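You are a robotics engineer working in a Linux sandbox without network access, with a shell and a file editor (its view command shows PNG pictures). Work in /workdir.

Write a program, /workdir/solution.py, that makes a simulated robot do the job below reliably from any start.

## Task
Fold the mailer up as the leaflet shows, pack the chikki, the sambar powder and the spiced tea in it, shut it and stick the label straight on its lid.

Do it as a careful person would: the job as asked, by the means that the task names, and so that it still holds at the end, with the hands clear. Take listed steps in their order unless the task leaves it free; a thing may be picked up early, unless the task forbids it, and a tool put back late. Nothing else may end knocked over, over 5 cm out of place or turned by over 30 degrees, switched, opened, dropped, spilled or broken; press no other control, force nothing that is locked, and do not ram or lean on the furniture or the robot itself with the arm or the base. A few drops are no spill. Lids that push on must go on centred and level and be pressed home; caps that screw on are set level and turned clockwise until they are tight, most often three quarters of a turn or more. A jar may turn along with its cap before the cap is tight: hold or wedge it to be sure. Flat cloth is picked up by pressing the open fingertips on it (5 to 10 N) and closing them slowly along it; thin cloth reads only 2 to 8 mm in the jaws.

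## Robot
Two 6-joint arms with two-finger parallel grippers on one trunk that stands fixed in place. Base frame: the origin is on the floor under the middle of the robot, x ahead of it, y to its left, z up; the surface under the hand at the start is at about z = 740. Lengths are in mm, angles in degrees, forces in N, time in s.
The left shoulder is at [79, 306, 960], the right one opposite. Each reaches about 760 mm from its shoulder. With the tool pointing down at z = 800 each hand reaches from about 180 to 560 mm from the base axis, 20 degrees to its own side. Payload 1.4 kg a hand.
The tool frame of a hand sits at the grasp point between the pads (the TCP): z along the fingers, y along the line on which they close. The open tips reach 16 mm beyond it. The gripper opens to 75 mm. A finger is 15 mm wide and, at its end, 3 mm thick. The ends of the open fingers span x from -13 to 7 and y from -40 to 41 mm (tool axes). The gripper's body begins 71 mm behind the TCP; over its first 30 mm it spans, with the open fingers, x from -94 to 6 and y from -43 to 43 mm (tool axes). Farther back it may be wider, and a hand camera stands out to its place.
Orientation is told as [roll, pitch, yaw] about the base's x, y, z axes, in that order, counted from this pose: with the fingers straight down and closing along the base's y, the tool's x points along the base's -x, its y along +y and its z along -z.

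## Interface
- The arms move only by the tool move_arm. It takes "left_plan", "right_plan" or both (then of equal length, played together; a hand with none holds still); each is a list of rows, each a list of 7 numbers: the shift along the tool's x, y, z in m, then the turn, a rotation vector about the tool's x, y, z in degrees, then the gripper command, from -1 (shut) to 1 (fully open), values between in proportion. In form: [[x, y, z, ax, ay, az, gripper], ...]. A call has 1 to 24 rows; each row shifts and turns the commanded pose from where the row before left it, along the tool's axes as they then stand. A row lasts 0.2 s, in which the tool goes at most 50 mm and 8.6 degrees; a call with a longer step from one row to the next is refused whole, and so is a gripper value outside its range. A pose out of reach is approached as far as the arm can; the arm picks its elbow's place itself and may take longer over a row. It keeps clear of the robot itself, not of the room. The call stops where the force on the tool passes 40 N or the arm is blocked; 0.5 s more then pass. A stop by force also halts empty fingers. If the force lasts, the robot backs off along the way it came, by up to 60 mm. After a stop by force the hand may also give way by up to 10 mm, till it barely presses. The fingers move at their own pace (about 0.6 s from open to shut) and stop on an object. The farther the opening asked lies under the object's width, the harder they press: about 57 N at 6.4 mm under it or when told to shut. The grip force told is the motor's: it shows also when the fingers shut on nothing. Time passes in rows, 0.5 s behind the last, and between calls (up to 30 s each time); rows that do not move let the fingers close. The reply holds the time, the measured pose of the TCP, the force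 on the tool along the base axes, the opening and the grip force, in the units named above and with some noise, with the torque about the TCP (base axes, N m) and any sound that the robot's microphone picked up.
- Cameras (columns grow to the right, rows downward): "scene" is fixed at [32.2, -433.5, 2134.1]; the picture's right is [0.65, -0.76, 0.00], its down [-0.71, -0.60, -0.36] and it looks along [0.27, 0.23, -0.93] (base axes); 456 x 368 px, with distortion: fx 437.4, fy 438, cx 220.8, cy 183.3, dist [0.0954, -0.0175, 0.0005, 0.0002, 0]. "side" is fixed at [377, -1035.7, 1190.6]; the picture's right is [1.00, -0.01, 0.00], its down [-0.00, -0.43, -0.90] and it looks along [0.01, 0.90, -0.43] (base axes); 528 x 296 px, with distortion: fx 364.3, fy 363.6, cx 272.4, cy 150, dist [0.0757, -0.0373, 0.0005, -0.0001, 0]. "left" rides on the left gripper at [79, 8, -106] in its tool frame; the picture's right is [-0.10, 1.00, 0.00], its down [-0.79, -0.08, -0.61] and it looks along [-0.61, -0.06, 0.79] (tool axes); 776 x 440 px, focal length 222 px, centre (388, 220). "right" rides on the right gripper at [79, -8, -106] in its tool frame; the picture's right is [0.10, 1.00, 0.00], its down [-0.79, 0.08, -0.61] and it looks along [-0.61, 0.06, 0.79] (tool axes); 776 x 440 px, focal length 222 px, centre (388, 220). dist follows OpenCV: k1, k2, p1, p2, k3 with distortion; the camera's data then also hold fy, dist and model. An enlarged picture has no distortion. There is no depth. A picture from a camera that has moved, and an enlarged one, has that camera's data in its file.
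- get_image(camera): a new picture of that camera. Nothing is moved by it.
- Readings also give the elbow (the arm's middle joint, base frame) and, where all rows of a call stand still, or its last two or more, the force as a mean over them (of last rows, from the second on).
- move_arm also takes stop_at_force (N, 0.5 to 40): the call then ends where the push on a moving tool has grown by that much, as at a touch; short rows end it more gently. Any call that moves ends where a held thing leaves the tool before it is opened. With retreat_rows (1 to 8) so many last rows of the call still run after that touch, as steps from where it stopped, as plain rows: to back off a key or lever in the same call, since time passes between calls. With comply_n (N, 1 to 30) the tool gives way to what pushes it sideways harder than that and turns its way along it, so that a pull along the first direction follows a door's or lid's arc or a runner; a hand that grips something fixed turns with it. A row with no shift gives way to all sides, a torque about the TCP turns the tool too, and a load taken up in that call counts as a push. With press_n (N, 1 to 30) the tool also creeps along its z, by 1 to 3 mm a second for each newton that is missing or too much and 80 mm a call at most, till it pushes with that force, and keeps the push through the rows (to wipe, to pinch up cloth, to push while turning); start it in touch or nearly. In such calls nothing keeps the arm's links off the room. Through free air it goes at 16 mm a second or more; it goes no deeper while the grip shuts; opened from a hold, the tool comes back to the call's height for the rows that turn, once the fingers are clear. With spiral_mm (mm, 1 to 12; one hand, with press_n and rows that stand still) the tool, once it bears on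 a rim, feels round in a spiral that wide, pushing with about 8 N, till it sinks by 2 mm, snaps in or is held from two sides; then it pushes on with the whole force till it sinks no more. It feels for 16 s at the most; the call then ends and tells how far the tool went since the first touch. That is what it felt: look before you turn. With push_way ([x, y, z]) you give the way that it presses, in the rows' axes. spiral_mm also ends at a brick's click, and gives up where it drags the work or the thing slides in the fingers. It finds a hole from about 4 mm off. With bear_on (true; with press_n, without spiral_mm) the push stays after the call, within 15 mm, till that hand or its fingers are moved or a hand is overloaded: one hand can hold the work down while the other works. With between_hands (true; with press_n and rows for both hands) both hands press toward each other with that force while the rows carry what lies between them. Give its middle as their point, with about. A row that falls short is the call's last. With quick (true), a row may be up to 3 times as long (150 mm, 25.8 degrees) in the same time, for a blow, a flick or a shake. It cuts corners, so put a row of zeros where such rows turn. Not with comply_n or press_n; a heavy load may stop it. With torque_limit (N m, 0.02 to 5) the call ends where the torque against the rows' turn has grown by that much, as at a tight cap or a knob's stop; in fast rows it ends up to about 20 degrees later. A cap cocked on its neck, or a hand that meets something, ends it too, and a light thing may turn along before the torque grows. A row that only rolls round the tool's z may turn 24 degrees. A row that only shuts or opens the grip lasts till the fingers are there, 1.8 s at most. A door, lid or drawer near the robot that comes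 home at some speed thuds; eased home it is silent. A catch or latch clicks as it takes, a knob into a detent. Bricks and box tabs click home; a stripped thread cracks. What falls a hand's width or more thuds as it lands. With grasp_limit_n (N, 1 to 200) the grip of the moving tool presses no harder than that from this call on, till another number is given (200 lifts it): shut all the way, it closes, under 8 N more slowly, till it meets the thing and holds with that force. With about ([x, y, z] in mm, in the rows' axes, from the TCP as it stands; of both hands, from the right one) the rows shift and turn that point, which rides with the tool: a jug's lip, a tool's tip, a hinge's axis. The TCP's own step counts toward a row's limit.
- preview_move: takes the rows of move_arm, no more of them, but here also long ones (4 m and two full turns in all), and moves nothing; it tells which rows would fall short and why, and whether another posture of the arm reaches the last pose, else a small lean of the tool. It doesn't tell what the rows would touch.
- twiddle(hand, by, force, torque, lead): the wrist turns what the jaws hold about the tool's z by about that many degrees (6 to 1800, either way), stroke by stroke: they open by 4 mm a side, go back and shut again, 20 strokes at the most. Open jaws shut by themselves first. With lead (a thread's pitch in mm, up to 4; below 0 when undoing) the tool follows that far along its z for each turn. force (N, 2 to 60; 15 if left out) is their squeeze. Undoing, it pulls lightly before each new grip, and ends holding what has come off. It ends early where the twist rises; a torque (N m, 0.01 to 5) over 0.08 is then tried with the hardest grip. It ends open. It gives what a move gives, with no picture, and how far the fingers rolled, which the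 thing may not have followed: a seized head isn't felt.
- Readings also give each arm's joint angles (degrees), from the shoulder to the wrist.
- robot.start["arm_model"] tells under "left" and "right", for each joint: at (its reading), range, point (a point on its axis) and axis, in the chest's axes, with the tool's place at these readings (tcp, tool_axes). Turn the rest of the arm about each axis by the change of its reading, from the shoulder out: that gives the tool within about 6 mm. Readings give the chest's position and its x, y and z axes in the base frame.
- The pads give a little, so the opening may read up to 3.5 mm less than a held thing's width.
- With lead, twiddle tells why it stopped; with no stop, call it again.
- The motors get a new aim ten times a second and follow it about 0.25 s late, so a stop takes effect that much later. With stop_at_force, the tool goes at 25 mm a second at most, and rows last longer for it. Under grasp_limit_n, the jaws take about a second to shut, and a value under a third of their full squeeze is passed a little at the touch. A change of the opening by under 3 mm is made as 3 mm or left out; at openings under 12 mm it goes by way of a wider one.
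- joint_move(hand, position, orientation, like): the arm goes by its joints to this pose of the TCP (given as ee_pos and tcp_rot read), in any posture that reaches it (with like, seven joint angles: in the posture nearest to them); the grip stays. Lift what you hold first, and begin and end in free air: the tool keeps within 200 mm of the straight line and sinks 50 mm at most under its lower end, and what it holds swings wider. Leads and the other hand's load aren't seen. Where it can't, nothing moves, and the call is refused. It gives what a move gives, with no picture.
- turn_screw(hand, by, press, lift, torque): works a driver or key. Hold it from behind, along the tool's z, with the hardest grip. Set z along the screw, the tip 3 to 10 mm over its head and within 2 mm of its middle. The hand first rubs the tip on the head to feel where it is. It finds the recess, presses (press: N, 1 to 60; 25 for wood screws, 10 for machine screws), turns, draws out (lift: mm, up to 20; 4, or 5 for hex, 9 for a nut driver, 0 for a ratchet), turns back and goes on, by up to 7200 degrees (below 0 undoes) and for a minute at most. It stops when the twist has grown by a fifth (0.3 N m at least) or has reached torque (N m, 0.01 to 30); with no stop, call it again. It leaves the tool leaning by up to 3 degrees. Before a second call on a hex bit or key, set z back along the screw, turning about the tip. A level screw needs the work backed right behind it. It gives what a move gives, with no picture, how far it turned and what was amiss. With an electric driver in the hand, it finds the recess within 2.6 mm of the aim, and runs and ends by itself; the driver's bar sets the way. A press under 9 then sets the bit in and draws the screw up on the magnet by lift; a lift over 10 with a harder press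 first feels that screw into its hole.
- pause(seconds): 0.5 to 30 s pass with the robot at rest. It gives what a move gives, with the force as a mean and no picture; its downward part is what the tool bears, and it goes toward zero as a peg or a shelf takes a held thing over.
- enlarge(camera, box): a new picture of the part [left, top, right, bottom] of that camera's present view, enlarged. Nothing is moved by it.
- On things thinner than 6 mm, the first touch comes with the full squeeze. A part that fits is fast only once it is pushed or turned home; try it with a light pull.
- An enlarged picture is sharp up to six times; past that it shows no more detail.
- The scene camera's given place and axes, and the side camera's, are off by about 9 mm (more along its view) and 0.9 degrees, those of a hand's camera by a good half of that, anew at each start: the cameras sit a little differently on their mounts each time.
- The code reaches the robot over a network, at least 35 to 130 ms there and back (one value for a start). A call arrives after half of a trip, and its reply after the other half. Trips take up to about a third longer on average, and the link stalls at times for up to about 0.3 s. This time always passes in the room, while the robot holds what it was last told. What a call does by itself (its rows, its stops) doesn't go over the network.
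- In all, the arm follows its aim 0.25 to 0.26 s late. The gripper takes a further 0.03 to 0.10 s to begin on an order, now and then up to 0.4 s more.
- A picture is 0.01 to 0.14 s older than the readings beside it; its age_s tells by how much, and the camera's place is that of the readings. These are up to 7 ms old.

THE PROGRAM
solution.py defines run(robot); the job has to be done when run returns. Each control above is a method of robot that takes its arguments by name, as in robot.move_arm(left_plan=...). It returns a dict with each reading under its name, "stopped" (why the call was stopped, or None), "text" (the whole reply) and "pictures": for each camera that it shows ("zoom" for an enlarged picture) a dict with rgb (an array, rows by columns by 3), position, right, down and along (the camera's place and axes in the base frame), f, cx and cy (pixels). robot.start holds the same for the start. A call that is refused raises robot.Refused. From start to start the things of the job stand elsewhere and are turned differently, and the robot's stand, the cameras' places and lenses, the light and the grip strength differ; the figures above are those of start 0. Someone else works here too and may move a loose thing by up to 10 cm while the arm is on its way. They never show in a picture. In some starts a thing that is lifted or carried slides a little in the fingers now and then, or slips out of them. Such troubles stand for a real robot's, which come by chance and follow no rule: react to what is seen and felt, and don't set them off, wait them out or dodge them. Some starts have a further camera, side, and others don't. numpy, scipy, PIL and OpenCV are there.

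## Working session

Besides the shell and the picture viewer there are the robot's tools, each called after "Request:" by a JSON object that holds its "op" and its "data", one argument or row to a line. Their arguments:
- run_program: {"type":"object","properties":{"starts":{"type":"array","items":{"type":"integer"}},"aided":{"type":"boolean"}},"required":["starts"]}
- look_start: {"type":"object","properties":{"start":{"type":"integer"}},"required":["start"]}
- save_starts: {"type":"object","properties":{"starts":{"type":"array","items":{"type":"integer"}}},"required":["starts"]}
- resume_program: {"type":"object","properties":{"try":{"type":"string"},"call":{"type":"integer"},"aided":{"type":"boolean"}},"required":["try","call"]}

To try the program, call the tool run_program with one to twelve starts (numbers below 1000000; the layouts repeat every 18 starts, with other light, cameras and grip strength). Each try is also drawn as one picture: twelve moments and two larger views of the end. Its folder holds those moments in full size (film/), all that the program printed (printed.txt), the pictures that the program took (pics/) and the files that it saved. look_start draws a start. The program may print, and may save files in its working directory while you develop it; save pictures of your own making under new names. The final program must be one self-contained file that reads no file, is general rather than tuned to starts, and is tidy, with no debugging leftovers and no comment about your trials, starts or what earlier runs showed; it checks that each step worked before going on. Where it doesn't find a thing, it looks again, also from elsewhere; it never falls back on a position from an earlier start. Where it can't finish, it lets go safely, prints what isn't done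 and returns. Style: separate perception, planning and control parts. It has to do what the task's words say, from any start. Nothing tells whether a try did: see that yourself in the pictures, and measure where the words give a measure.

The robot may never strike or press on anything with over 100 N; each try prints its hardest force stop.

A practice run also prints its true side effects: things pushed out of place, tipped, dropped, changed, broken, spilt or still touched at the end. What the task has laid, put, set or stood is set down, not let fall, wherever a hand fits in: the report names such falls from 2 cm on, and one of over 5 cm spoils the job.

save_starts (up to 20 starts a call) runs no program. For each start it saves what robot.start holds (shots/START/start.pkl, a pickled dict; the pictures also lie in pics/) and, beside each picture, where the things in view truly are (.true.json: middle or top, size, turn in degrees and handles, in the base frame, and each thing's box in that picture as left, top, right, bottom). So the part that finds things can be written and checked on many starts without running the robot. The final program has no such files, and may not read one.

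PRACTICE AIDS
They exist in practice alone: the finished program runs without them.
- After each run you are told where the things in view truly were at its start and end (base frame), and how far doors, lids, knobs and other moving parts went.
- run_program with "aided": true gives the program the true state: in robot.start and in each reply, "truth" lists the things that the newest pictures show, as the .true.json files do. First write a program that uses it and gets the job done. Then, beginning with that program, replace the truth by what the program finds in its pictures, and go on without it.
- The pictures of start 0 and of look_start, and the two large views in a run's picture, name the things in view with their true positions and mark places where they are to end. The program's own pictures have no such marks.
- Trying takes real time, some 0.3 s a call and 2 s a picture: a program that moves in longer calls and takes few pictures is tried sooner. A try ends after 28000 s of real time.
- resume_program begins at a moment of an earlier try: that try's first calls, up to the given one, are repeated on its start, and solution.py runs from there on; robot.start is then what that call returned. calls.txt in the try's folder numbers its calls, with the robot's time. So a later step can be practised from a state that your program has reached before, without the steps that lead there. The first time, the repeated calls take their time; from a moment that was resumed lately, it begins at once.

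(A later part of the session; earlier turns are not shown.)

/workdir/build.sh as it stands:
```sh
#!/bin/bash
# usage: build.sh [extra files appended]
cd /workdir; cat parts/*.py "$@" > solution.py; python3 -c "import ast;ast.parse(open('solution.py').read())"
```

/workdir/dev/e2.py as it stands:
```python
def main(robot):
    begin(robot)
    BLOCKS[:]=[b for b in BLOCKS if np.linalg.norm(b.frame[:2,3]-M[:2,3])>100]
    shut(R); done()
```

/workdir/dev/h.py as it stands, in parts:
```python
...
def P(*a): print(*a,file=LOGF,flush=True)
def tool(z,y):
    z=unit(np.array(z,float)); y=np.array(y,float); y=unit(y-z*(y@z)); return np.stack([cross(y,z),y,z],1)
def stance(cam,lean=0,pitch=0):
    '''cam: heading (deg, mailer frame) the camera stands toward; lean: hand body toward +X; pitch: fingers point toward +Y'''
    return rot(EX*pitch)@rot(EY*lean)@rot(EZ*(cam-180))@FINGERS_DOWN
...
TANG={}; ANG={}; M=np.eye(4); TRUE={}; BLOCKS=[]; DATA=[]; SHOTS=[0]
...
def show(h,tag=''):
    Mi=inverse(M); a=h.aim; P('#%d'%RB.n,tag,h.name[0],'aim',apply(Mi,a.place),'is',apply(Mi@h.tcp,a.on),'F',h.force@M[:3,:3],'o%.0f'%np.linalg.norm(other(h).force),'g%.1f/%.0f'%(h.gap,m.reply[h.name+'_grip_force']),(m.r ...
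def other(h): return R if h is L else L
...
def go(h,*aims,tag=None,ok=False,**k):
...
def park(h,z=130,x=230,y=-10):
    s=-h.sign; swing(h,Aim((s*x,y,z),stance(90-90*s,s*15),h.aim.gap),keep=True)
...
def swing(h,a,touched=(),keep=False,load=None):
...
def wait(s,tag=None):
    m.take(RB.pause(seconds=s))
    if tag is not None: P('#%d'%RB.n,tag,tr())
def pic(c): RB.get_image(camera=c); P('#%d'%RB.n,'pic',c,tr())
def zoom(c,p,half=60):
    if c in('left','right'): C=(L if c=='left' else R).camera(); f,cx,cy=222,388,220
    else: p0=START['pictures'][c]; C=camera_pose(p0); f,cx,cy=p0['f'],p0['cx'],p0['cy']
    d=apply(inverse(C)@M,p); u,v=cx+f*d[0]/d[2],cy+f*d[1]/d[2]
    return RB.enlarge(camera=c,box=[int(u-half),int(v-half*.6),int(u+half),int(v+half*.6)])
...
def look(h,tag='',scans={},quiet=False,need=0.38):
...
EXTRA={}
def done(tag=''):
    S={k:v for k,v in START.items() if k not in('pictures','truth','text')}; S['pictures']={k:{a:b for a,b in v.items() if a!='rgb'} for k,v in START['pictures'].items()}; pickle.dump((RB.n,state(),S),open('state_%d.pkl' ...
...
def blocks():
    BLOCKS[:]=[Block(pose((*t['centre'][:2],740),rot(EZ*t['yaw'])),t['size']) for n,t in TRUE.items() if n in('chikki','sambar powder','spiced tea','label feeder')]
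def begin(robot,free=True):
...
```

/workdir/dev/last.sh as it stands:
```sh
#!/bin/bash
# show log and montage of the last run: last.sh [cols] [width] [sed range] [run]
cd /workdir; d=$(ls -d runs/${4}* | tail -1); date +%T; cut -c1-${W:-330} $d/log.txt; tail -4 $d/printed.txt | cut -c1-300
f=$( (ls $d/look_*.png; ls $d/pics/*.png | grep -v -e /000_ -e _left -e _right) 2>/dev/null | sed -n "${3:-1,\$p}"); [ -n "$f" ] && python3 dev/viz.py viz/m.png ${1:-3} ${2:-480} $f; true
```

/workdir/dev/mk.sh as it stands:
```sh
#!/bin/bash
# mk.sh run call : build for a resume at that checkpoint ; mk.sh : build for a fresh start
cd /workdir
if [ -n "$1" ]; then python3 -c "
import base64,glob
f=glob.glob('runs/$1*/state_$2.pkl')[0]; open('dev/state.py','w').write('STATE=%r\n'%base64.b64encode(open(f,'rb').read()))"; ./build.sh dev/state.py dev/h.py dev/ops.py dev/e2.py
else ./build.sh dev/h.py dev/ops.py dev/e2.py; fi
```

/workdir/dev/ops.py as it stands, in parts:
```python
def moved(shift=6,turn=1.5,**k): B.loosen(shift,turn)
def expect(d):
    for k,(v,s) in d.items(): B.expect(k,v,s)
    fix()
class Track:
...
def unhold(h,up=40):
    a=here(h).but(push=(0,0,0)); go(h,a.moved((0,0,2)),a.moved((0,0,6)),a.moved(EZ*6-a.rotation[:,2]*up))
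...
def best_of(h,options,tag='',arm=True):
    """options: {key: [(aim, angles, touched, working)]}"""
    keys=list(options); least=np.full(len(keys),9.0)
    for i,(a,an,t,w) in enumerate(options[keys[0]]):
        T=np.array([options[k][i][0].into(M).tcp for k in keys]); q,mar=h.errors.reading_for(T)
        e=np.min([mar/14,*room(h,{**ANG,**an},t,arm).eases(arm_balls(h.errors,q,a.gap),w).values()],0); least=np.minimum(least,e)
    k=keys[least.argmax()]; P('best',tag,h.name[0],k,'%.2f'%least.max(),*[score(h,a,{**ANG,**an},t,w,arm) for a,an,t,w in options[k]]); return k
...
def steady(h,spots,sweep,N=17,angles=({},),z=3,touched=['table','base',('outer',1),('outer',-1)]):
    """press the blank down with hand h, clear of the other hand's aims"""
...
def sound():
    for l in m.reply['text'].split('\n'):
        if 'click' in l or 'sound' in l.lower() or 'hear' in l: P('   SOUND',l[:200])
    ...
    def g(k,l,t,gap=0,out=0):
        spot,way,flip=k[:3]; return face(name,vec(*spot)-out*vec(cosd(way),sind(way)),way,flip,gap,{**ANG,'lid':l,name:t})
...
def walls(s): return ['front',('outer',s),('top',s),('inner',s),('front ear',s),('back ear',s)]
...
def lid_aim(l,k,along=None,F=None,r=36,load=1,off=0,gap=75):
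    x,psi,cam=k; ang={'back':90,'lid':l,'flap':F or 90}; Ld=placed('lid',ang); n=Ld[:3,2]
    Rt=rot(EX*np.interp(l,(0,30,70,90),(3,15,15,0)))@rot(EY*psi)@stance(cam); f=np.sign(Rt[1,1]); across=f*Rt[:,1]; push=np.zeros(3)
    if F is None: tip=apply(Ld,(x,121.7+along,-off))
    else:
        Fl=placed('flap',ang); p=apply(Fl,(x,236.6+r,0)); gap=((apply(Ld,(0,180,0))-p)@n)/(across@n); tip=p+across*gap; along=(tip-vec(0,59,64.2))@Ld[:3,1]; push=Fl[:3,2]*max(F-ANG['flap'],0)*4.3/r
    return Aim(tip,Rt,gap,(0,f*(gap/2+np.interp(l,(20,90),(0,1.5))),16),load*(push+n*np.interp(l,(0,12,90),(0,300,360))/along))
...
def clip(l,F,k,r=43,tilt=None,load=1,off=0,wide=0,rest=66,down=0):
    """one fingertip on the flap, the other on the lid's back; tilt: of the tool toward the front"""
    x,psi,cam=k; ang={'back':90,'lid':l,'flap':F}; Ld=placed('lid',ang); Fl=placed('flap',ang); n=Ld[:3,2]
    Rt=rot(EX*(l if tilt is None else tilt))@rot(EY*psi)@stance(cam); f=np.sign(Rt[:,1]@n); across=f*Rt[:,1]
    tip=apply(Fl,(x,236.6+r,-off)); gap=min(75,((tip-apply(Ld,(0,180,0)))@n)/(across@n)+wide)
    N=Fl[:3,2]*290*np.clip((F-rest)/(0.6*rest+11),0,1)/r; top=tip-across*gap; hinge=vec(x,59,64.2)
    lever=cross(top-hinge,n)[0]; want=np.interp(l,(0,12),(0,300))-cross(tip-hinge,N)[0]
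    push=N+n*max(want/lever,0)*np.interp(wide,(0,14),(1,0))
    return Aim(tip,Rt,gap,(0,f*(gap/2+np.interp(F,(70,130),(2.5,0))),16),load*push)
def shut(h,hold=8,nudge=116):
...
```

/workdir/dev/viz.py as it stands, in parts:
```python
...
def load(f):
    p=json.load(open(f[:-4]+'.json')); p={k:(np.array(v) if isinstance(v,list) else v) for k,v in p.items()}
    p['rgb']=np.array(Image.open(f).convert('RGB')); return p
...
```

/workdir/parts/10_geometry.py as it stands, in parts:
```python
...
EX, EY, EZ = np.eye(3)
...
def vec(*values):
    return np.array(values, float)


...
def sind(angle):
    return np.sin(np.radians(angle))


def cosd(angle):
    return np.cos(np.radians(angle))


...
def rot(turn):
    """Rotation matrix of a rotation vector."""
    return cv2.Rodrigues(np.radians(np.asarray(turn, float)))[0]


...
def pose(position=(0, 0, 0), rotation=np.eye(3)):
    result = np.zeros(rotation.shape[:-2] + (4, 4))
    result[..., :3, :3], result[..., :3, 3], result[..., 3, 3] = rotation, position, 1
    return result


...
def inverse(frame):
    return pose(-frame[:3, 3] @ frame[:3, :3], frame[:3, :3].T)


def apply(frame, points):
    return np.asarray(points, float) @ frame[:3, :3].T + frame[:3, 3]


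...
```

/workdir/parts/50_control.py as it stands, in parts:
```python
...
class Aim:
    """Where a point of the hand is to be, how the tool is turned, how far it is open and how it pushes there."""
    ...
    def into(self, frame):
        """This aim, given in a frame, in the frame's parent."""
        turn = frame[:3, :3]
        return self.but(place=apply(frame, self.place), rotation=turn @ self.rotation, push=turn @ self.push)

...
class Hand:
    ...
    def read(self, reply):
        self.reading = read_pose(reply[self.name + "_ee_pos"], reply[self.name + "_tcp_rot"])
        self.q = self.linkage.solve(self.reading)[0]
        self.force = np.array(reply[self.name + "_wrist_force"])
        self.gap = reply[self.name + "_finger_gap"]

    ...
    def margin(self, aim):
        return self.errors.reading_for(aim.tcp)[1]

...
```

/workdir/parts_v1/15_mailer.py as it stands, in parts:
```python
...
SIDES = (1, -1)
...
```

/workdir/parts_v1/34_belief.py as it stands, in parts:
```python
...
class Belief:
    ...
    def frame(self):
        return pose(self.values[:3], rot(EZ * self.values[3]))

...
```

```bash
cd /workdir; cat >> dev/ops.py <<'EOF'
def shut(h,nudge=113):
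    s=-h.sign; l0=ANG['lid']; F0=ANG['flap']
    def path(k):
        w=[(l,F,clip(l,F,k,r,t,wide=wide,rest=F0)) for l,F,r,t,wide in ((l0+3,85,43,2,40),(6,100,43,3,8),(14,104,43,5,0),(28,104,43,8,0),(42,106,43,10,0),(52,nudge,43,12,0),(58,nudge,42,12,0),(64,nudge,39,12,0),(71,nudge-4,32,12,0))]
        return w+[(80,95,lid_aim(80,k,85,load=1.4)),(90,92,lid_aim(90,k,95,load=1.4))]
    O={k:[(clip(l0,F0,k,off=14,wide=50,tilt=5),{},['flap','lid'],45)]+[(a,{'lid':l,'flap':F},['flap','lid','front'],70) for l,F,a in path(k)] for k in itertools.product((0,-s*15),(0,s*10,s*20),(0,180))}
    k=best_of(h,O,'shut',False)
    steady(other(h),[(-s*95.5,y) for y in (0,-20)],[o[0] for o in O[k]],15,[{'lid':l} for l in (l0,30,60,90)],66,walls(-s))
    first=lambda off:clip(ANG['lid'],ANG['flap'],k,off=off,load=0,wide=50,tilt=5)
    swing(h,first(25),keep=True); look(h,'flap'); l0=ANG['lid']; F0=ANG['flap']; T=Track(h); T(first(10)); w=path(k)
    for l,F,a in w[:9]:
        T(a,gain=0.4,step=5,tag=(l,F,round(a.gap),a.push))
        if l in(58,71): zoom('side',(0,-30,90),50)
    T(w[9][2],gain=0.5,step=8,tag=80); T(w[10][2],gain=0,step=4,tag=90); sound(); T(lid_aim(90,k,95,load=3),gain=0,tag='home'); sound(); wait(4); show(h); zoom('side',(0,-30,70),50)
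    go(h,lid_aim(90,k,95,load=0),lid_aim(90,k,95,load=0,off=70),tag='off'); unhold(other(h)); wait(10); zoom('side',(0,0,70),60); show(h); expect({'lid':(TANG['lid'],6),'flap':(95,3)}); moved(4,2); look(h,'shut')
EOF
dev/mk.sh 073 453
```

```text
(no output)
```

Request:
{"op": "resume_program", "data": {
  "try": "073_start10",
  "call": 453,
  "aided": true
}}

```text
start 10: the program ran to its end; ended at 839 s after 29 calls; force stops 0; side effects: none; picture: runs/077_start10/film.png
truly, at the start (base frame, mm): mailer middle [391.0, -20.0, 741.0], turned -73.0 degrees; chikki middle [373.0, -516.0, 749.0], turned -139.0 degrees; mailer inside top [395.0, -19.0, 743.0], turned -73.0 degrees; sambar powder middle [370.0, 331.0, 751.0], turned 179.0 degrees; spiced tea middle [294.0, -304.0, 751.0], turned -154.0 degrees; label middle [545.0, -311.0, 815.0], turned -74.0 degrees; mailer right front ear middle [341.0, -162.0, 741.0], turned to -0.0 degrees (shut 90.0, open 0.0); mailer right wall top middle [439.0, -178.0, 741.0], turned to 0.0 degrees (shut 90.0, open 0.0); mailer right inner wall middle [449.0, -210.0, 741.0], turned to 0.0 degrees (shut 90.0, open 0.0); mailer right outer wall middle [429.0, -144.0, 741.0], turned to -0.0 degrees (shut 90.0, open 0.0); mailer left inner wall middle [333.0, 170.0, 741.0], turned to 0.0 degrees (shut 90.0, open 0.0); mailer front wall middle [304.0, -46.0, 741.0], turned to 0.0 degrees (shut 90.0, open 0.0); mailer left wall top middle [343.0, 138.0, 741.0], turned to 0.0 degrees (shut 90.0, open 0.0); mailer right back ear middle [511.0, -110.0, 741.0], turned to 0.0 degrees (shut 90.0, open 0.0); label feeder middle [581.0, -300.0, 777.0], turned -74.0 degrees; mailer left outer wall middle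 [353.0, 104.0, 741.0], turned to -0.0 degrees (shut 90.0, open 0.0)
truly, at the end (base frame, mm): mailer middle [315.0, 18.0, 741.0], turned -108.0 degrees; chikki middle [302.0, -38.0, 752.0], turned 165.0 degrees; sambar powder middle [342.0, 72.0, 754.0], turned 165.0 degrees; spiced tea middle [319.0, 13.0, 754.0], turned 162.0 degrees; label middle [545.0, -311.0, 815.0], turned -74.0 degrees; mailer left wall top middle [344.0, 109.0, 805.0], turned to 81.1 degrees (shut 90.0, open 0.0); mailer left outer wall middle [345.0, 112.0, 773.0], turned to 89.6 degrees (shut 90.0, open 0.0); mailer left lid wing middle [342.0, 100.0, 779.0], turned to 91.8 degrees (shut 90.0, open 0.0); mailer left inner wall middle [343.0, 105.0, 775.0], turned to 98.1 degrees (shut 90.0, open 0.0); mailer lid middle [315.0, 18.0, 802.0], turned to 91.4 degrees (shut 90.0, open 0.0); mailer front wall middle [258.0, 37.0, 773.0], turned to 89.3 degrees (shut 90.0, open 0.0); mailer tuck flap middle [261.0, 36.0, 772.0], turned to 88.1 degrees (shut 90.0, open 0.0); mailer right wall top middle [285.0, -72.0, 805.0], turned to 80.5 degrees (shut 90.0, open 0.0); mailer right lid wing middle [289.0, -65.0, 779.0], turned to 89.1 degrees (shut 90.0, open 0.0); mailer right inner wall middle [287.0, -69.0, 775.0], turned to 98.8 degrees (shut 90.0, open 0.0); mailer right outer wall middle [284.0, -75.0, 773.0], turned to 89.6 degrees (shut 90.0, open 0.0)
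truly, parts that move: mailer right front ear turns from 90 (shut) to 0 (open) degrees: -0 at the start, -0 to -0 on the way, -0 at the end; mailer right wall top turns from 90 (shut) to 0 (open) degrees: 0 at the start, 0 to 80.5 on the way, 80.5 at the end; mailer right inner wall turns from 90 (shut) to 0 (open) degrees: 0 at the start, 0 to 98.8 on the way, 98.8 at the end; mailer right outer wall turns from 90 (shut) to 0 (open) degrees: -0 at the start, -0 to 89.6 on the way, 89.6 at the end; mailer left inner wall turns from 90 (shut) to 0 (open) degrees: 0 at the start, 0 to 98.5 on the way, 98.1 at the end; mailer front wall turns from 90 (shut) to 0 (open) degrees: 0 at the start, 0 to 89.7 on the way, 89.3 at the end; mailer left wall top turns from 90 (shut) to 0 (open) degrees: 0 at the start, 0 to 81.1 on the way, 81.1 at the end; mailer right back ear turns from 90 (shut) to 0 (open) degrees: 0 at the start, 0 to 0 on the way, 0 at the end
```

```bash
cd /workdir; W=240 dev/last.sh 3 480
```

```text
14:24:58
best shut r (0, 20, 0) 1.26 1.31reach 1.74reach 1.71fe+ 1.53front 1.43front 1.26front 1.26front 1.26front 1.26front 1.27front 1.60front 1.37front
steady l 1.21 (-95.5, -20) t48>-176 c-89
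#456 look steady l q0.60/262/0 d [-0.8  0.1 -0.1] E[347.6  18.1 738.6 -91.7] back=90 lid=-2 flap=65 w+=87 w-=93 T[347, 22, 741] y-91.0 t0 flap=66 back=90 w+=88 lid=-3 w-=93
#458 steady l err [-2.3  3.3 -3.1] rot [-0.2  1.2  0.4] off [0.  2.  2.4] F [-0.4  0.7 14.3] g0.0 T[347, 22, 741] y-91.0 t0 flap=66 back=90 w+=88 lid=-3 w-=93
#460 look flap r q0.78/92/0 d [ 1.6 -0.7 -0. ] E[347.7  18.3 738.7 -91.7] back=89 lid=-2 flap=66 w+=89 w-=93 T[347, 22, 741] y-91.0 t0 flap=66 back=90 w+=88 lid=-3 w-=93
#462 (1.0148626727149732, 85, 75, array([ 0. , -0.2, -2.5])) r err [ 0.7 -3.  -1. ] rot [-0.8 -0.3  0.1] off [0.2 1.7 3.1] F [-2.7  3.6  1.4] g74.9 T[347, 22, 741] y-91.0 t0 flap=87 back=90 w+=88 lid=4 w-=93
#463 (6, 100, 52, array([ 0. ,  1.1, -4.4])) r err [ 1.1  1.8 -4.1] rot [-0.3 -0.8 -0.3] off [-0.2  0.9  4.7] F [-0.8  0.4  3.6] g52.1 T[347, 22, 741] y-91.0 t0 flap=105 back=90 w+=88 lid=8 w-=93
#464 (14, 104, 44, array([ 0. ,  0.2, -5. ])) r err [ 1.2 -2.1 -4. ] rot [-1.1 -0.7 -0.1] off [-0.7  1.8  6.3] F [-1.5  1.6  2.7] g43.8 T[347, 22, 741] y-91.0 t0 flap=106 back=90 w+=88 lid=17 w-=93
#465 (28, 104, 46, array([ 0. ,  1.2, -4.9])) r err [ 1.2  1.  -0.9] rot [-0.5 -0.7 -0.3] off [-1.2  1.4  6.7] F [0.  0.  2.9] g46.9 T[347, 22, 741] y-91.0 t0 flap=105 back=91 w+=88 lid=28 w-=93
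#466 (42, 106, 51, array([ 0. ,  2.2, -4.9])) r err [1.4 7.6 5.1] rot [ 1.1 -0.7 -0.6] off [-1.8 -1.6  4.7] F [-0.7 -0.   4. ] g50.4 T[347, 22, 741] y-91.0 t0 flap=111 back=91 w+=88 lid=36 w-=93
#467 (52, 113, 54, array([ 0. ,  3.1, -5.4])) r err [ 1.5 10.3  4.6] rot [ 2.3 -0.5 -0.8] off [-2.4 -5.7  2.8] F [-0.1 -1.2  4.2] g54.2 T[347, 22, 741] y-91.0 t0 flap=121 back=91 w+=88 lid=42 w-=93
#468 (58, 113, 59, array([ 0. ,  3.4, -5.7])) r err [ 0.5 11.9  3.5] rot [ 3.6 -0.7 -1.3] off [ -2.5 -10.5   1.5] F [ 0.2 -1.   5.3] g57.7 T[347, 22, 741] y-91.0 t0 flap=124 back=91 w+=88 lid=45 w-=93
#470 (64, 113, 62, array([ 0. ,  4.1, -6.2])) r err [ 0.  12.2  4.4] rot [ 5.2 -0.8 -1.3] off [ -2.6 -15.4  -0.3] F [ 1.8 -1.6  5.3] g60.9 T[347, 22, 741] y-91.0 t0 flap=123 back=91 w+=88 lid=48 w-=93
#471 (71, 109, 63, array([ 0. ,  5.6, -6.2])) r err [-0.  16.1  4.1] rot [ 7.2 -0.8 -1.5] off [ -2.5 -21.8  -1.9] F [-0.2 -0.2  4.9] g60.9 T[347, 22, 741] y-91.0 t0 flap=126 back=91 w+=88 lid=52 w-=93
#473 80 r err [  5.3 -18.4  -8.3] rot [ 1.  -1.5 -0.7] off [ -5.2 -12.6   2.3] F [-2.3  2.9  2.9] g74.9 T[315, 18, 741] y-108.0 t0 flap=94 w+=89 lid=85 w-=92
#474 90 r err [ 5.9 -8.9 -1.7] rot [ 0.8 -2.4 -1. ] off [ -5.2 -12.6   2.3] F [ 4.1 -2.4  5.5] g74.9 T[315, 18, 741] y-108.0 t0 flap=88 w+=89 lid=91 w-=92
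#475 home r err [  5.6 -10.3  -2.6] rot [ 0.3 -2.4 -0.7] off [ -5.2 -12.6   2.3] F [ 2.  -0.5 11.8] g74.9 T[315, 18, 741] y-108.0 t0 flap=88 w+=89 lid=91 w-=92
#476  r aim [ -5.2 -48.6  68. ] is [  5.5 -46.3  63.1] F [ 1.7 -1.4 11.2] o13 g74.9/0  T[315, 18, 741] y-108.0 t0 flap=88 w+=89 lid=91 w-=92
#478 off r aim [  0.  -36.  135.7] is [  1.3 -35.  136. ] F [ 0.1 -1.1 -3.5] o12 g74.9/0  T[315, 18, 741] y-108.0 t0 flap=88 back=91 w+=89 lid=91 w-=92
#481  r aim [  0.  -36.  135.7] is [  0.8 -35.2 136.3] F [0.1 0.1 0. ] o1 g74.9/0  T[315, 18, 741] y-108.0 t0 flap=88 w+=89 lid=91 w-=92
#482 look shut r q0.67/133/1 d [ 9.5 24.2 -3.9] E[ 335.5   17.5  738.6 -101.7] back=91 lid=93 flap=95 w+=89 w-=93 T[315, 18, 741] y-108.0 t0 flap=88 w+=89 lid=91 w-=92
== #482  E[ 335.5   17.5  738.6 -101.7] back=91 lid=93 flap=95 w+=89 w-=93
```

```bash
cd /workdir; ls runs | tail -3
python3 - <<'EOF'
s=open('dev/ops.py').read()
s=s.replace("    return Aim(tip,Rt,gap,(0,f*(gap/2+np.interp(F,(70,130),(2.5,0))),16),load*push)","    return Aim(tip,Rt,gap,(0,f*(gap/2+np.interp(F,(70,130),(2.5,0))),16),load*push*(1,0.15,0.8))")
open('dev/ops.py','w').write(s)
EOF
cat >> dev/e2.py <<'EOF'
    t=TRUE['label']; P(t); P(TRUE['label feeder']); C=pose(t['centre'],rot(EZ*t['yaw'])); blocks(); BLOCKS[:]=[b for b in BLOCKS if np.linalg.norm(b.frame[:2,3]-M[:2,3])>100]
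    for p,r in (((0,-70,30),rot(EX*35)),((0,-75,0),rot(EX*55)),((60,-55,5),rot(EZ*50)@rot(EX*50))):
        a=Aim(p,r@stance(-90),40).into(inverse(M)@C); P('margin',R.margin(a.into(M)))
        if R.margin(a.into(M))>3: swing(R,a); pic('right'); zoom('right',apply(inverse(M)@C,(0,-20,0)),110)
    zoom('side',apply(inverse(M)@C,(0,20,-20)),44)
EOF
dev/mk.sh 073 453
```

```text
075_start10
076_start10
077_start10
```

Request:
{"op": "resume_program", "data": {
  "try": "073_start10",
  "call": 453,
  "aided": true
}}

```text
start 10: the program ran to its end; ended at 848 s after 39 calls; force stops 0; side effects: none; picture: runs/078_start10/film.png
truly, at the start (base frame, mm): mailer middle [391.0, -20.0, 741.0], turned -73.0 degrees; chikki middle [373.0, -516.0, 749.0], turned -139.0 degrees; mailer inside top [395.0, -19.0, 743.0], turned -73.0 degrees; sambar powder middle [370.0, 331.0, 751.0], turned 179.0 degrees; spiced tea middle [294.0, -304.0, 751.0], turned -154.0 degrees; label middle [545.0, -311.0, 815.0], turned -74.0 degrees; mailer right front ear middle [341.0, -162.0, 741.0], turned to -0.0 degrees (shut 90.0, open 0.0); mailer right wall top middle [439.0, -178.0, 741.0], turned to 0.0 degrees (shut 90.0, open 0.0); mailer right inner wall middle [449.0, -210.0, 741.0], turned to 0.0 degrees (shut 90.0, open 0.0); mailer right outer wall middle [429.0, -144.0, 741.0], turned to -0.0 degrees (shut 90.0, open 0.0); mailer left inner wall middle [333.0, 170.0, 741.0], turned to 0.0 degrees (shut 90.0, open 0.0); mailer front wall middle [304.0, -46.0, 741.0], turned to 0.0 degrees (shut 90.0, open 0.0); mailer left wall top middle [343.0, 138.0, 741.0], turned to 0.0 degrees (shut 90.0, open 0.0); mailer right back ear middle [511.0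, -110.0, 741.0], turned to 0.0 degrees (shut 90.0, open 0.0); label feeder middle [581.0, -300.0, 777.0], turned -74.0 degrees; mailer left outer wall middle [353.0, 104.0, 741.0], turned to -0.0 degrees (shut 90.0, open 0.0)
truly, at the end (base frame, mm): mailer middle [345.0, 22.0, 741.0], turned -93.0 degrees; chikki middle [347.0, -35.0, 752.0], turned 179.0 degrees; mailer inside top [349.0, 22.0, 743.0], turned -93.0 degrees; sambar powder middle [356.0, 80.0, 754.0], turned -179.0 degrees; spiced tea middle [349.0, 18.0, 754.0], turned 178.0 degrees; label middle [545.0, -311.0, 815.0], turned -74.0 degrees; mailer left wall top middle [349.0, 117.0, 805.0], turned to 81.7 degrees (shut 90.0, open 0.0); mailer left outer wall middle [349.0, 120.0, 773.0], turned to 89.6 degrees (shut 90.0, open 0.0); mailer left lid wing middle [349.0, 108.0, 779.0], turned to 92.0 degrees (shut 90.0, open 0.0); mailer left inner wall middle [349.0, 113.0, 774.0], turned to 97.6 degrees (shut 90.0, open 0.0); label feeder middle [581.0, -300.0, 777.0], turned -74.0 degrees; mailer lid middle [345.0, 22.0, 802.0], turned to 91.1 degrees (shut 90.0, open 0.0); mailer tuck flap middle [289.0, 24.0, 772.0], turned to 88.5 degrees (shut 90.0, open 0.0); mailer front wall middle [286.0, 24.0, 773.0], turned to 89.2 degrees (shut 90.0, open 0.0); mailer back wall middle [403.0, 19.0, 773.0], turned to 91.2 degrees (shut 90.0, open 0.0); mailer right lid wing middle [342.0, -65.0, 779.0], turned to 89.1 degrees (shut 90.0, open 0.0)
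truly, parts that move: mailer right front ear turns from 90 (shut) to 0 (open) degrees: -0 at the start, -0 to -0 on the way, -0 at the end; mailer right wall top turns from 90 (shut) to 0 (open) degrees: 0 at the start, 0 to 80.5 on the way, 80.5 at the end; mailer right inner wall turns from 90 (shut) to 0 (open) degrees: 0 at the start, 0 to 98.8 on the way, 98.8 at the end; mailer right outer wall turns from 90 (shut) to 0 (open) degrees: -0 at the start, -0 to -0 on the way, -0 at the end; mailer left inner wall turns from 90 (shut) to 0 (open) degrees: 0 at the start, 0 to 98.5 on the way, 97.6 at the end; mailer front wall turns from 90 (shut) to 0 (open) degrees: 0 at the start, 0 to 89.7 on the way, 89.2 at the end; mailer left wall top turns from 90 (shut) to 0 (open) degrees: 0 at the start, 0 to 81.7 on the way, 81.7 at the end; mailer right back ear turns from 90 (shut) to 0 (open) degrees: 0 at the start, 0 to 0 on the way, 0 at the end
```

```bash
cd /workdir; W=240 dev/last.sh 3 480 '6,$p'
```

```text
14:36:44
best shut r (0, 20, 0) 1.26 1.31reach 1.74reach 1.71fe+ 1.53front 1.43front 1.26front 1.26front 1.26front 1.26front 1.27front 1.60front 1.37front
steady l 1.21 (-95.5, -20) t48>-176 c-89
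#456 look steady l q0.60/264/0 d [-1.   0.2 -0.2] E[347.6  18.  738.6 -91.7] back=90 lid=-2 flap=65 w+=87 w-=93 T[347, 22, 741] y-91.0 t0 flap=66 back=90 w+=88 lid=-3 w-=93
#458 steady l err [-1.8  2.8 -3.1] rot [-0.3  0.9  0.4] off [-0.2  1.9  2. ] F [-0.3  0.4 14.9] g0.0 T[347, 22, 741] y-91.0 t0 flap=66 back=90 w+=88 lid=-3 w-=93
#460 look flap r q0.80/96/0 d [ 1.4 -0.8  0.3] E[347.6  18.2 738.6 -91.7] back=89 lid=-2 flap=66 w+=89 w-=93 T[347, 22, 741] y-91.0 t0 flap=66 back=90 w+=88 lid=-3 w-=93
#462 (0.7506321974161159, 85, 75, array([ 0., -0., -2.])) r err [-0.9 -1.6 -0. ] rot [-0.3  0.  -0.1] off [0.8 0.8 1.9] F [ 5.  -5.3 -1.2] g74.9 T[347, 22, 741] y-91.0 t0 flap=86 back=90 w+=88 lid=2 w-=93
#463 (6, 100, 52, array([ 0. ,  0.2, -3.5])) r err [-0.7 -3.8 -3.1] rot [-0.9 -0.3  0.2] off [1.1 2.3 3.2] F [ 5.3 -4.2 -0.1] g52.1 T[347, 22, 741] y-91.0 t0 flap=101 back=90 w+=88 lid=10 w-=93
#464 (14, 104, 44, array([ 0.,  0., -4.])) r err [-0.  -4.5 -4.1] rot [-1.4 -0.4  0.1] off [1.1 4.1 4.8] F [-0.1  0.3  1.2] g43.8 T[347, 22, 741] y-91.0 t0 flap=104 back=90 w+=88 lid=19 w-=93
#465 (28, 104, 46, array([ 0. ,  0.2, -3.9])) r err [0.3 0.7 0.9] rot [-0.7 -0.   0.3] off [1.  3.8 4.5] F [-2.6  1.8  3.5] g46.5 T[347, 22, 741] y-91.0 t0 flap=104 back=91 w+=88 lid=28 w-=93
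#466 (42, 106, 51, array([ 0. ,  0.3, -3.9])) r err [0.1 1.5 5.1] rot [-0.1 -0.1  0.1] off [0.9 3.2 2.4] F [-1.6  1.1  3.8] g50.0 T[347, 22, 741] y-91.0 t0 flap=106 back=91 w+=88 lid=38 w-=93
#467 (52, 113, 54, array([ 0. ,  0.5, -4.3])) r err [1.3 0.8 2.6] rot [ 0.1 -0.2  0.2] off [0.4 2.9 1.4] F [ 0.3 -1.1  5.8] g54.6 T[347, 22, 741] y-91.0 t0 flap=110 back=91 w+=88 lid=50 w-=93
#468 (58, 113, 59, array([ 0. ,  0.5, -4.5])) r err [1.4 1.7 1. ] rot [ 0.3 -0.3  0.1] off [-0.2  2.2  1. ] F [-0.  -2.4  6.2] g57.7 T[347, 22, 741] y-91.0 t0 flap=113 back=91 w+=88 lid=57 w-=93
#470 (64, 113, 62, array([ 0. ,  0.6, -5. ])) r err [1.2 3.9 1.2] rot [ 1.2 -0.4 -0.2] off [-0.7  0.7  0.5] F [ 1.2 -2.2  5.7] g61.2 T[347, 22, 741] y-91.0 t0 flap=115 back=91 w+=88 lid=60 w-=93
#471 (71, 109, 63, array([ 0. ,  0.8, -4.9])) r err [1.3 3.9 2.7] rot [ 1.1 -0.8 -0.2] off [-1.2 -0.9 -0.5] F [ 2.1 -2.8  7.6] g61.2 T[347, 22, 741] y-91.0 t0 flap=113 back=91 w+=88 lid=66 w-=93
#473 80 r err [  6.3  -5.8 -12.2] rot [-1.  -1.7 -0.1] off [-4.3  2.   5.6] F [ 1.1 -0.4  1.1] g73.5 T[345, 22, 741] y-93.0 t0 flap=91 w+=89 lid=88 w-=92
#474 90 r err [ 5.9  2.3 -2.2] rot [ 0.1 -2.4 -0.6] off [-4.3  2.   5.6] F [0.8 0.9 4. ] g73.5 T[345, 22, 741] y-93.0 t0 flap=88 w+=89 lid=91 w-=92
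#475 home r err [ 6.6  1.7 -3.2] rot [-0.5 -2.7 -0.9] off [-4.3  2.   5.6] F [-0.   1.2 10.4] g73.5 T[345, 22, 741] y-93.0 t0 flap=88 w+=89 lid=91 w-=92
#476  r aim [ -4.3 -34.   71.3] is [  6.7 -34.2  62.5] F [ 0.9 -0.1  9.8] o13 g73.5/0  T[345, 22, 741] y-93.0 t0 flap=88 w+=89 lid=91 w-=92
#478 off r aim [  0.  -36.  135.7] is [  2.5 -35.3 136.8] F [ 0.2  0.6 -1. ] o14 g73.1/0  T[345, 22, 741] y-93.0 t0 flap=88 back=91 lid=91 w-=92
#481  r aim [  0.  -36.  135.7] is [  2.6 -35.5 137. ] F [-0.3  0.7 -0.7] o1 g73.1/0  T[345, 22, 741] y-93.0 t0 flap=88 w+=89 lid=91 w-=92
#482 look shut r q0.78/169/0 d [2.1 0.5 0.5] E[347.1  18.7 738.7 -92.7] back=92 lid=90 flap=94 w+=89 w-=93 T[345, 22, 741] y-93.0 t0 flap=88 w+=89 lid=91 w-=92
== #482  E[347.1  18.7 738.7 -92.7] back=92 lid=90 flap=94 w+=89 w-=93
{'name': 'label', 'centre': [545.0, -311.0, 815.0], 'size': [60.0, 90.0, 0.0], 'yaw': -74.0, 'tilt': 0, 'foot_top_z': [814.0, 816.0]}
{'name': 'label feeder', 'centre': [581.0, -300.0, 777.0], 'size': [120.0, 118.0, 75.0], 'yaw': -74.0, 'tilt': 0, 'foot_top_z': [740.0, 815.0]}
margin 58.60607087363127
#484 pic right T[345, 22, 741] y-93.0 t0 flap=88 back=91 w+=89 lid=91 w-=92
margin 34.30450833262688
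#487 pic right T[345, 22, 741] y-93.0 t0 flap=88 back=91 w+=89 lid=91 w-=92
margin 25.650446682292838
#490 pic right T[345, 22, 741] y-93.0 t0 flap=88 back=91 w+=89 lid=91 w-=92
```

```bash
cd /workdir; ls runs/078_start10/pics; python3 dev/viz.py viz/m.png 3 520 $(ls runs/078_start10/pics/*.png | tail -8)
```

```text
524_right.json
524_right.png
527_left.json
527_left.png
531_right.json
531_right.png
540_zoom.json
540_zoom.png
543_zoom.json
543_zoom.png
549_zoom.json
549_zoom.png
553_zoom.json
553_zoom.png
554_right.json
554_right.png
556_right.json
556_right.png
557_zoom.json
557_zoom.png
559_right.json
559_right.png
560_zoom.json
560_zoom.png
562_right.json
562_right.png
563_zoom.json
563_zoom.png
564_zoom.json
564_zoom.png
```

View /workdir/viz/m.png

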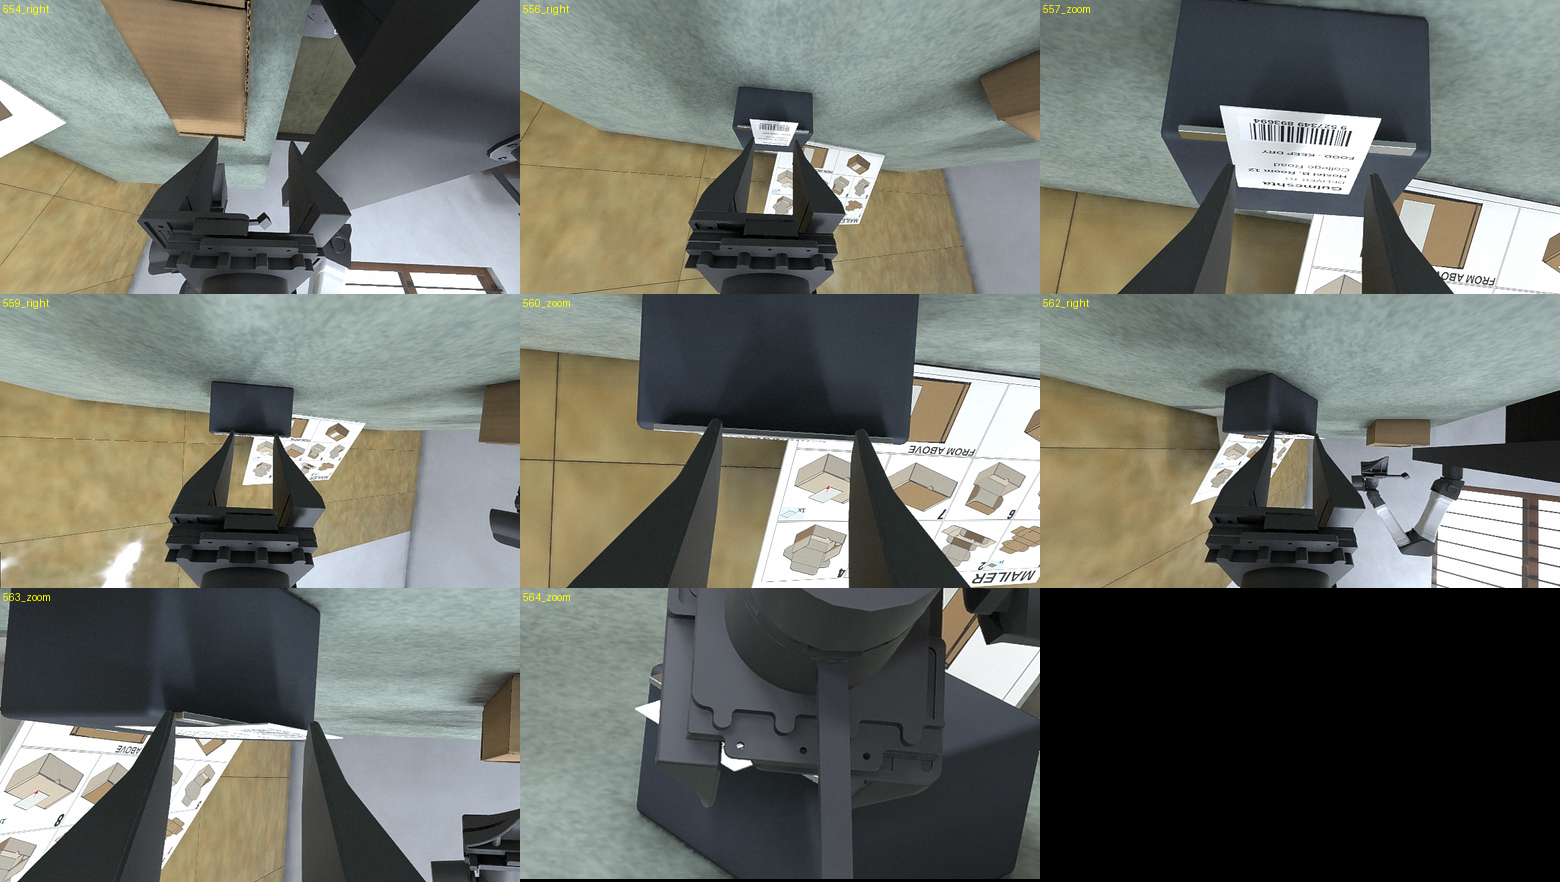

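```bash
cd /workdir; python3 - <<'EOF'
import pickle,json
d=pickle.load(open('runs/078_start10/data.pkl','rb'))[-1]
for k,v in d['truth'].items():
    if not k.startswith('mailer ') or 'lid'==k[-3:] or 'inside' in k: print(v)
EOF
ls viz | head -50; grep -l -i "zoom" -r runs/00[2-9]*/pics/*.json | head
```

```text
{'name': 'mailer', 'centre': [345.0, 22.0, 741.0], 'size': [196.0, 118.0, 3.0], 'yaw': -93.0, 'tilt': 0, 'foot_top_z': [740.0, 743.0]}
{'name': 'chikki', 'centre': [347.0, -35.0, 752.0], 'size': [90.0, 42.0, 18.0], 'yaw': 179.0, 'tilt': 0, 'foot_top_z': [743.0, 761.0]}
{'name': 'mailer inside', 'top': [349.0, 22.0, 743.0], 'size': [152.0, 91.0], 'yaw': -93.0}
{'name': 'sambar powder', 'centre': [356.0, 80.0, 754.0], 'size': [85.0, 48.0, 22.0], 'yaw': -179.0, 'tilt': 0, 'foot_top_z': [743.0, 765.0]}
{'name': 'spiced tea', 'centre': [349.0, 18.0, 754.0], 'size': [70.0, 48.0, 22.0], 'yaw': 178.0, 'tilt': 0, 'foot_top_z': [743.0, 765.0]}
{'name': 'label', 'centre': [545.0, -311.0, 815.0], 'size': [60.0, 90.0, 0.0], 'yaw': -74.0, 'tilt': 0, 'foot_top_z': [814.0, 816.0]}
{'name': 'mailer lid', 'centre': [345.0, 22.0, 802.0], 'moves': 'turns', 'axis': [-0.04, -1.0, 0.0], 'pivot': [403.0, 19.0, 804.0], 'now': 91.1, 'shut_open': [90.0, 0.0]}
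{'name': 'label feeder', 'centre': [581.0, -300.0, 777.0], 'size': [120.0, 118.0, 75.0], 'yaw': -74.0, 'tilt': 0, 'foot_top_z': [740.0, 815.0]}
cal_006.pkl
leaf.png
log.txt
m.png
maps.png
ortho.npy
ortho.png
scenes0.png
scenes1.png
```

View /workdir/runs/078_start10/film.png

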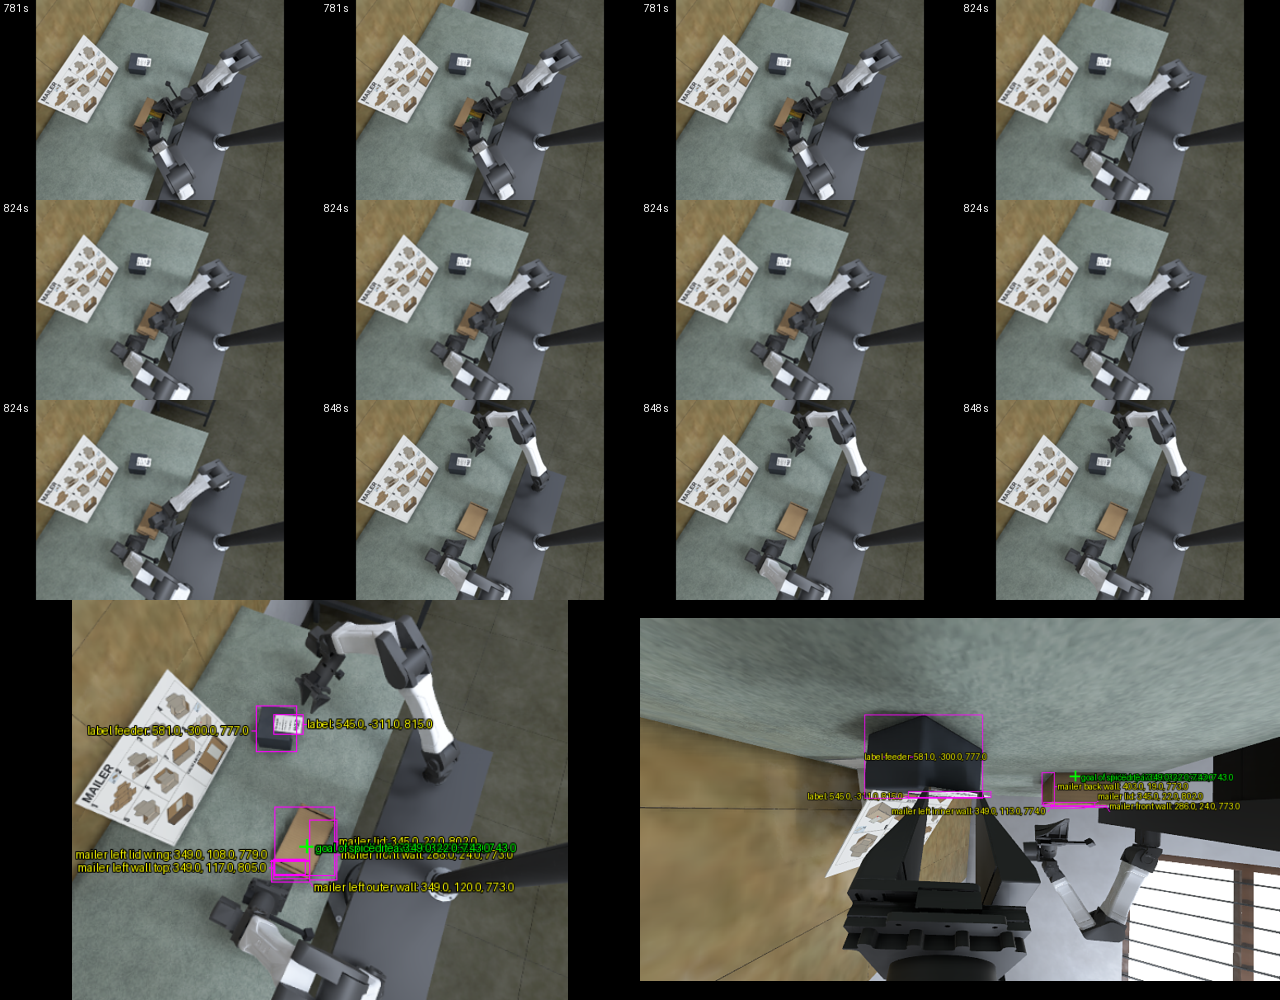

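```bash
cd /workdir; cat >> dev/ops.py <<'EOF'
def label_grip(k,gap,out=0,up=0,pitch=None):
    """in the label's frame"""
    beta,alpha,flip=k; d=vec(-sind(beta),cosd(beta),0); spot=vec(np.interp(beta,(-45,0,45),(-16,0,16)),-33,0); Q=rot(EX*-(alpha if pitch is None else pitch))
    return Aim(spot-Q@d*out+EZ*up,Q@tool(d,EZ*flip),gap,(0,0,16))
def label(h,C):
    G=pose((10,0,66)); c=inverse(M)@C
    O={k:[(label_grip(k,26,o).into(c),{},[('thing',0)],25) for o in (30,0)]+[(label_grip(k,2,0,u).into(G),{},['lid','front','flap'],30) for u in (40,8)] for k in itertools.product(range(-60,76,15),(15,25,35,45),SIDES)}
    k=best_of(h,O,'label',False); g=lambda *a,**kw:label_grip(k,*a,**kw).into(inverse(M)@C)
    swing(h,g(26,35),keep=True); T=Track(h); T(g(26,25)); T(g(26),step=10,tag='at'); zoom('right',apply(c,(0,-20,0)),110); T(*[g(0)]*5,gain=0,tag='shut'); zoom('right',apply(c,(0,-20,0)),110); zoom('side',apply(c,(0,0,0)),44)
    for u,y in ((10,1),(25,5),(45,12),(70,12)):
        T(g(0).moved(c[:3,:3]@vec(0,y,u)),gain=0,step=5,tag=u); P(TRUE['label']); zoom('side',apply(c,(0,0,20)),44)
    zoom('right',apply(c,(0,0,70)),130); EXTRA['k']=k
    swing(other(h),Aim((-110,0,110),stance(180,-40),75)); swing(h,label_grip(k,0,0,70).into(G),keep=True); P(TRUE['label']); pic('left'); zoom('right',(0,0,110),130); zoom('side',(0,0,100),44); P(TRUE['label'])
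EOF
cat > dev/e2.py <<'EOF'
def main(robot):
    begin(robot)
    BLOCKS[:]=[b for b in BLOCKS if np.linalg.norm(b.frame[:2,3]-M[:2,3])>100]
    park(L); label(R,pose(vec(545,-311,815)+(1,-2,-1),rot(EZ*-74))); done()
EOF
dev/mk.sh 078 482
```

```text
(no output)
```

Request:
{"op": "resume_program", "data": {
  "try": "078_start10",
  "call": 482,
  "aided": true
}}

```text
start 10: the program ran to its end; ended at 864 s after 23 calls; force stops 0; side effects: parcel label is still touched; picture: runs/079_start10/film.png
truly, at the start (base frame, mm): mailer middle [391.0, -20.0, 741.0], turned -73.0 degrees; chikki middle [373.0, -516.0, 749.0], turned -139.0 degrees; mailer inside top [395.0, -19.0, 743.0], turned -73.0 degrees; sambar powder middle [370.0, 331.0, 751.0], turned 179.0 degrees; spiced tea middle [294.0, -304.0, 751.0], turned -154.0 degrees; label middle [545.0, -311.0, 815.0], turned -74.0 degrees; mailer right front ear middle [341.0, -162.0, 741.0], turned to -0.0 degrees (shut 90.0, open 0.0); mailer right wall top middle [439.0, -178.0, 741.0], turned to 0.0 degrees (shut 90.0, open 0.0); mailer right inner wall middle [449.0, -210.0, 741.0], turned to 0.0 degrees (shut 90.0, open 0.0); mailer right outer wall middle [429.0, -144.0, 741.0], turned to -0.0 degrees (shut 90.0, open 0.0); mailer left inner wall middle [333.0, 170.0, 741.0], turned to 0.0 degrees (shut 90.0, open 0.0); mailer front wall middle [304.0, -46.0, 741.0], turned to 0.0 degrees (shut 90.0, open 0.0); mailer left wall top middle [343.0, 138.0, 741.0], turned to 0.0 degrees (shut 90.0, open 0.0); mailer right back ear middle [511.0, -110.0, 741.0], turned to 0.0 degrees (shut 90.0, open 0.0); label feeder middle [581.0, -300.0, 777.0], turned -74.0 degrees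; mailer left outer wall middle [353.0, 104.0, 741.0], turned to -0.0 degrees (shut 90.0, open 0.0)
truly, at the end (base frame, mm): sambar powder middle [356.0, 80.0, 754.0], turned -179.0 degrees; spiced tea middle [349.0, 18.0, 754.0], turned 178.0 degrees; label middle [335.0, -11.0, 858.0], turned -95.0 degrees; mailer left wall top middle [349.0, 117.0, 805.0], turned to 81.7 degrees (shut 90.0, open 0.0); mailer left outer wall middle [349.0, 120.0, 773.0], turned to 89.6 degrees (shut 90.0, open 0.0); mailer left lid wing middle [349.0, 108.0, 779.0], turned to 92.0 degrees (shut 90.0, open 0.0); mailer left inner wall middle [349.0, 113.0, 774.0], turned to 97.6 degrees (shut 90.0, open 0.0); mailer left front ear middle [316.0, 118.0, 772.0], turned to 89.5 degrees (shut 90.0, open 0.0); mailer lid middle [345.0, 22.0, 802.0], turned to 91.1 degrees (shut 90.0, open 0.0); mailer front wall middle [286.0, 24.0, 773.0], turned to 89.2 degrees (shut 90.0, open 0.0); mailer right wall top middle [341.0, -73.0, 805.0], turned to 80.5 degrees (shut 90.0, open 0.0); mailer tuck flap middle [289.0, 24.0, 772.0], turned to 88.5 degrees (shut 90.0, open 0.0); mailer right lid wing middle [342.0, -65.0, 779.0], turned to 89.1 degrees (shut 90.0, open 0.0); mailer right inner wall middle [341.0, -69.0, 775.0], turned to 98.8 degrees (shut 90.0, open 0.0); mailer right outer wall middle [341.0, -77.0, 773.0], turned to 89.6 degrees (shut 90.0, open 0.0); mailer back wall middle [403.0, 19.0, 773.0], turned to 91.2 degrees (shut 90.0, open 0.0)
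truly, parts that move: mailer right front ear turns from 90 (shut) to 0 (open) degrees: -0 at the start, -0 to -0 on the way, -0 at the end; mailer right wall top turns from 90 (shut) to 0 (open) degrees: 0 at the start, 0 to 80.5 on the way, 80.5 at the end; mailer right inner wall turns from 90 (shut) to 0 (open) degrees: 0 at the start, 0 to 98.8 on the way, 98.8 at the end; mailer right outer wall turns from 90 (shut) to 0 (open) degrees: -0 at the start, -0 to 89.6 on the way, 89.6 at the end; mailer left inner wall turns from 90 (shut) to 0 (open) degrees: 0 at the start, 0 to 98.5 on the way, 97.6 at the end; mailer front wall turns from 90 (shut) to 0 (open) degrees: 0 at the start, 0 to 89.7 on the way, 89.2 at the end; mailer left wall top turns from 90 (shut) to 0 (open) degrees: 0 at the start, 0 to 81.7 on the way, 81.7 at the end; mailer right back ear turns from 90 (shut) to 0 (open) degrees: 0 at the start, 0 to 0 on the way, 0 at the end
```

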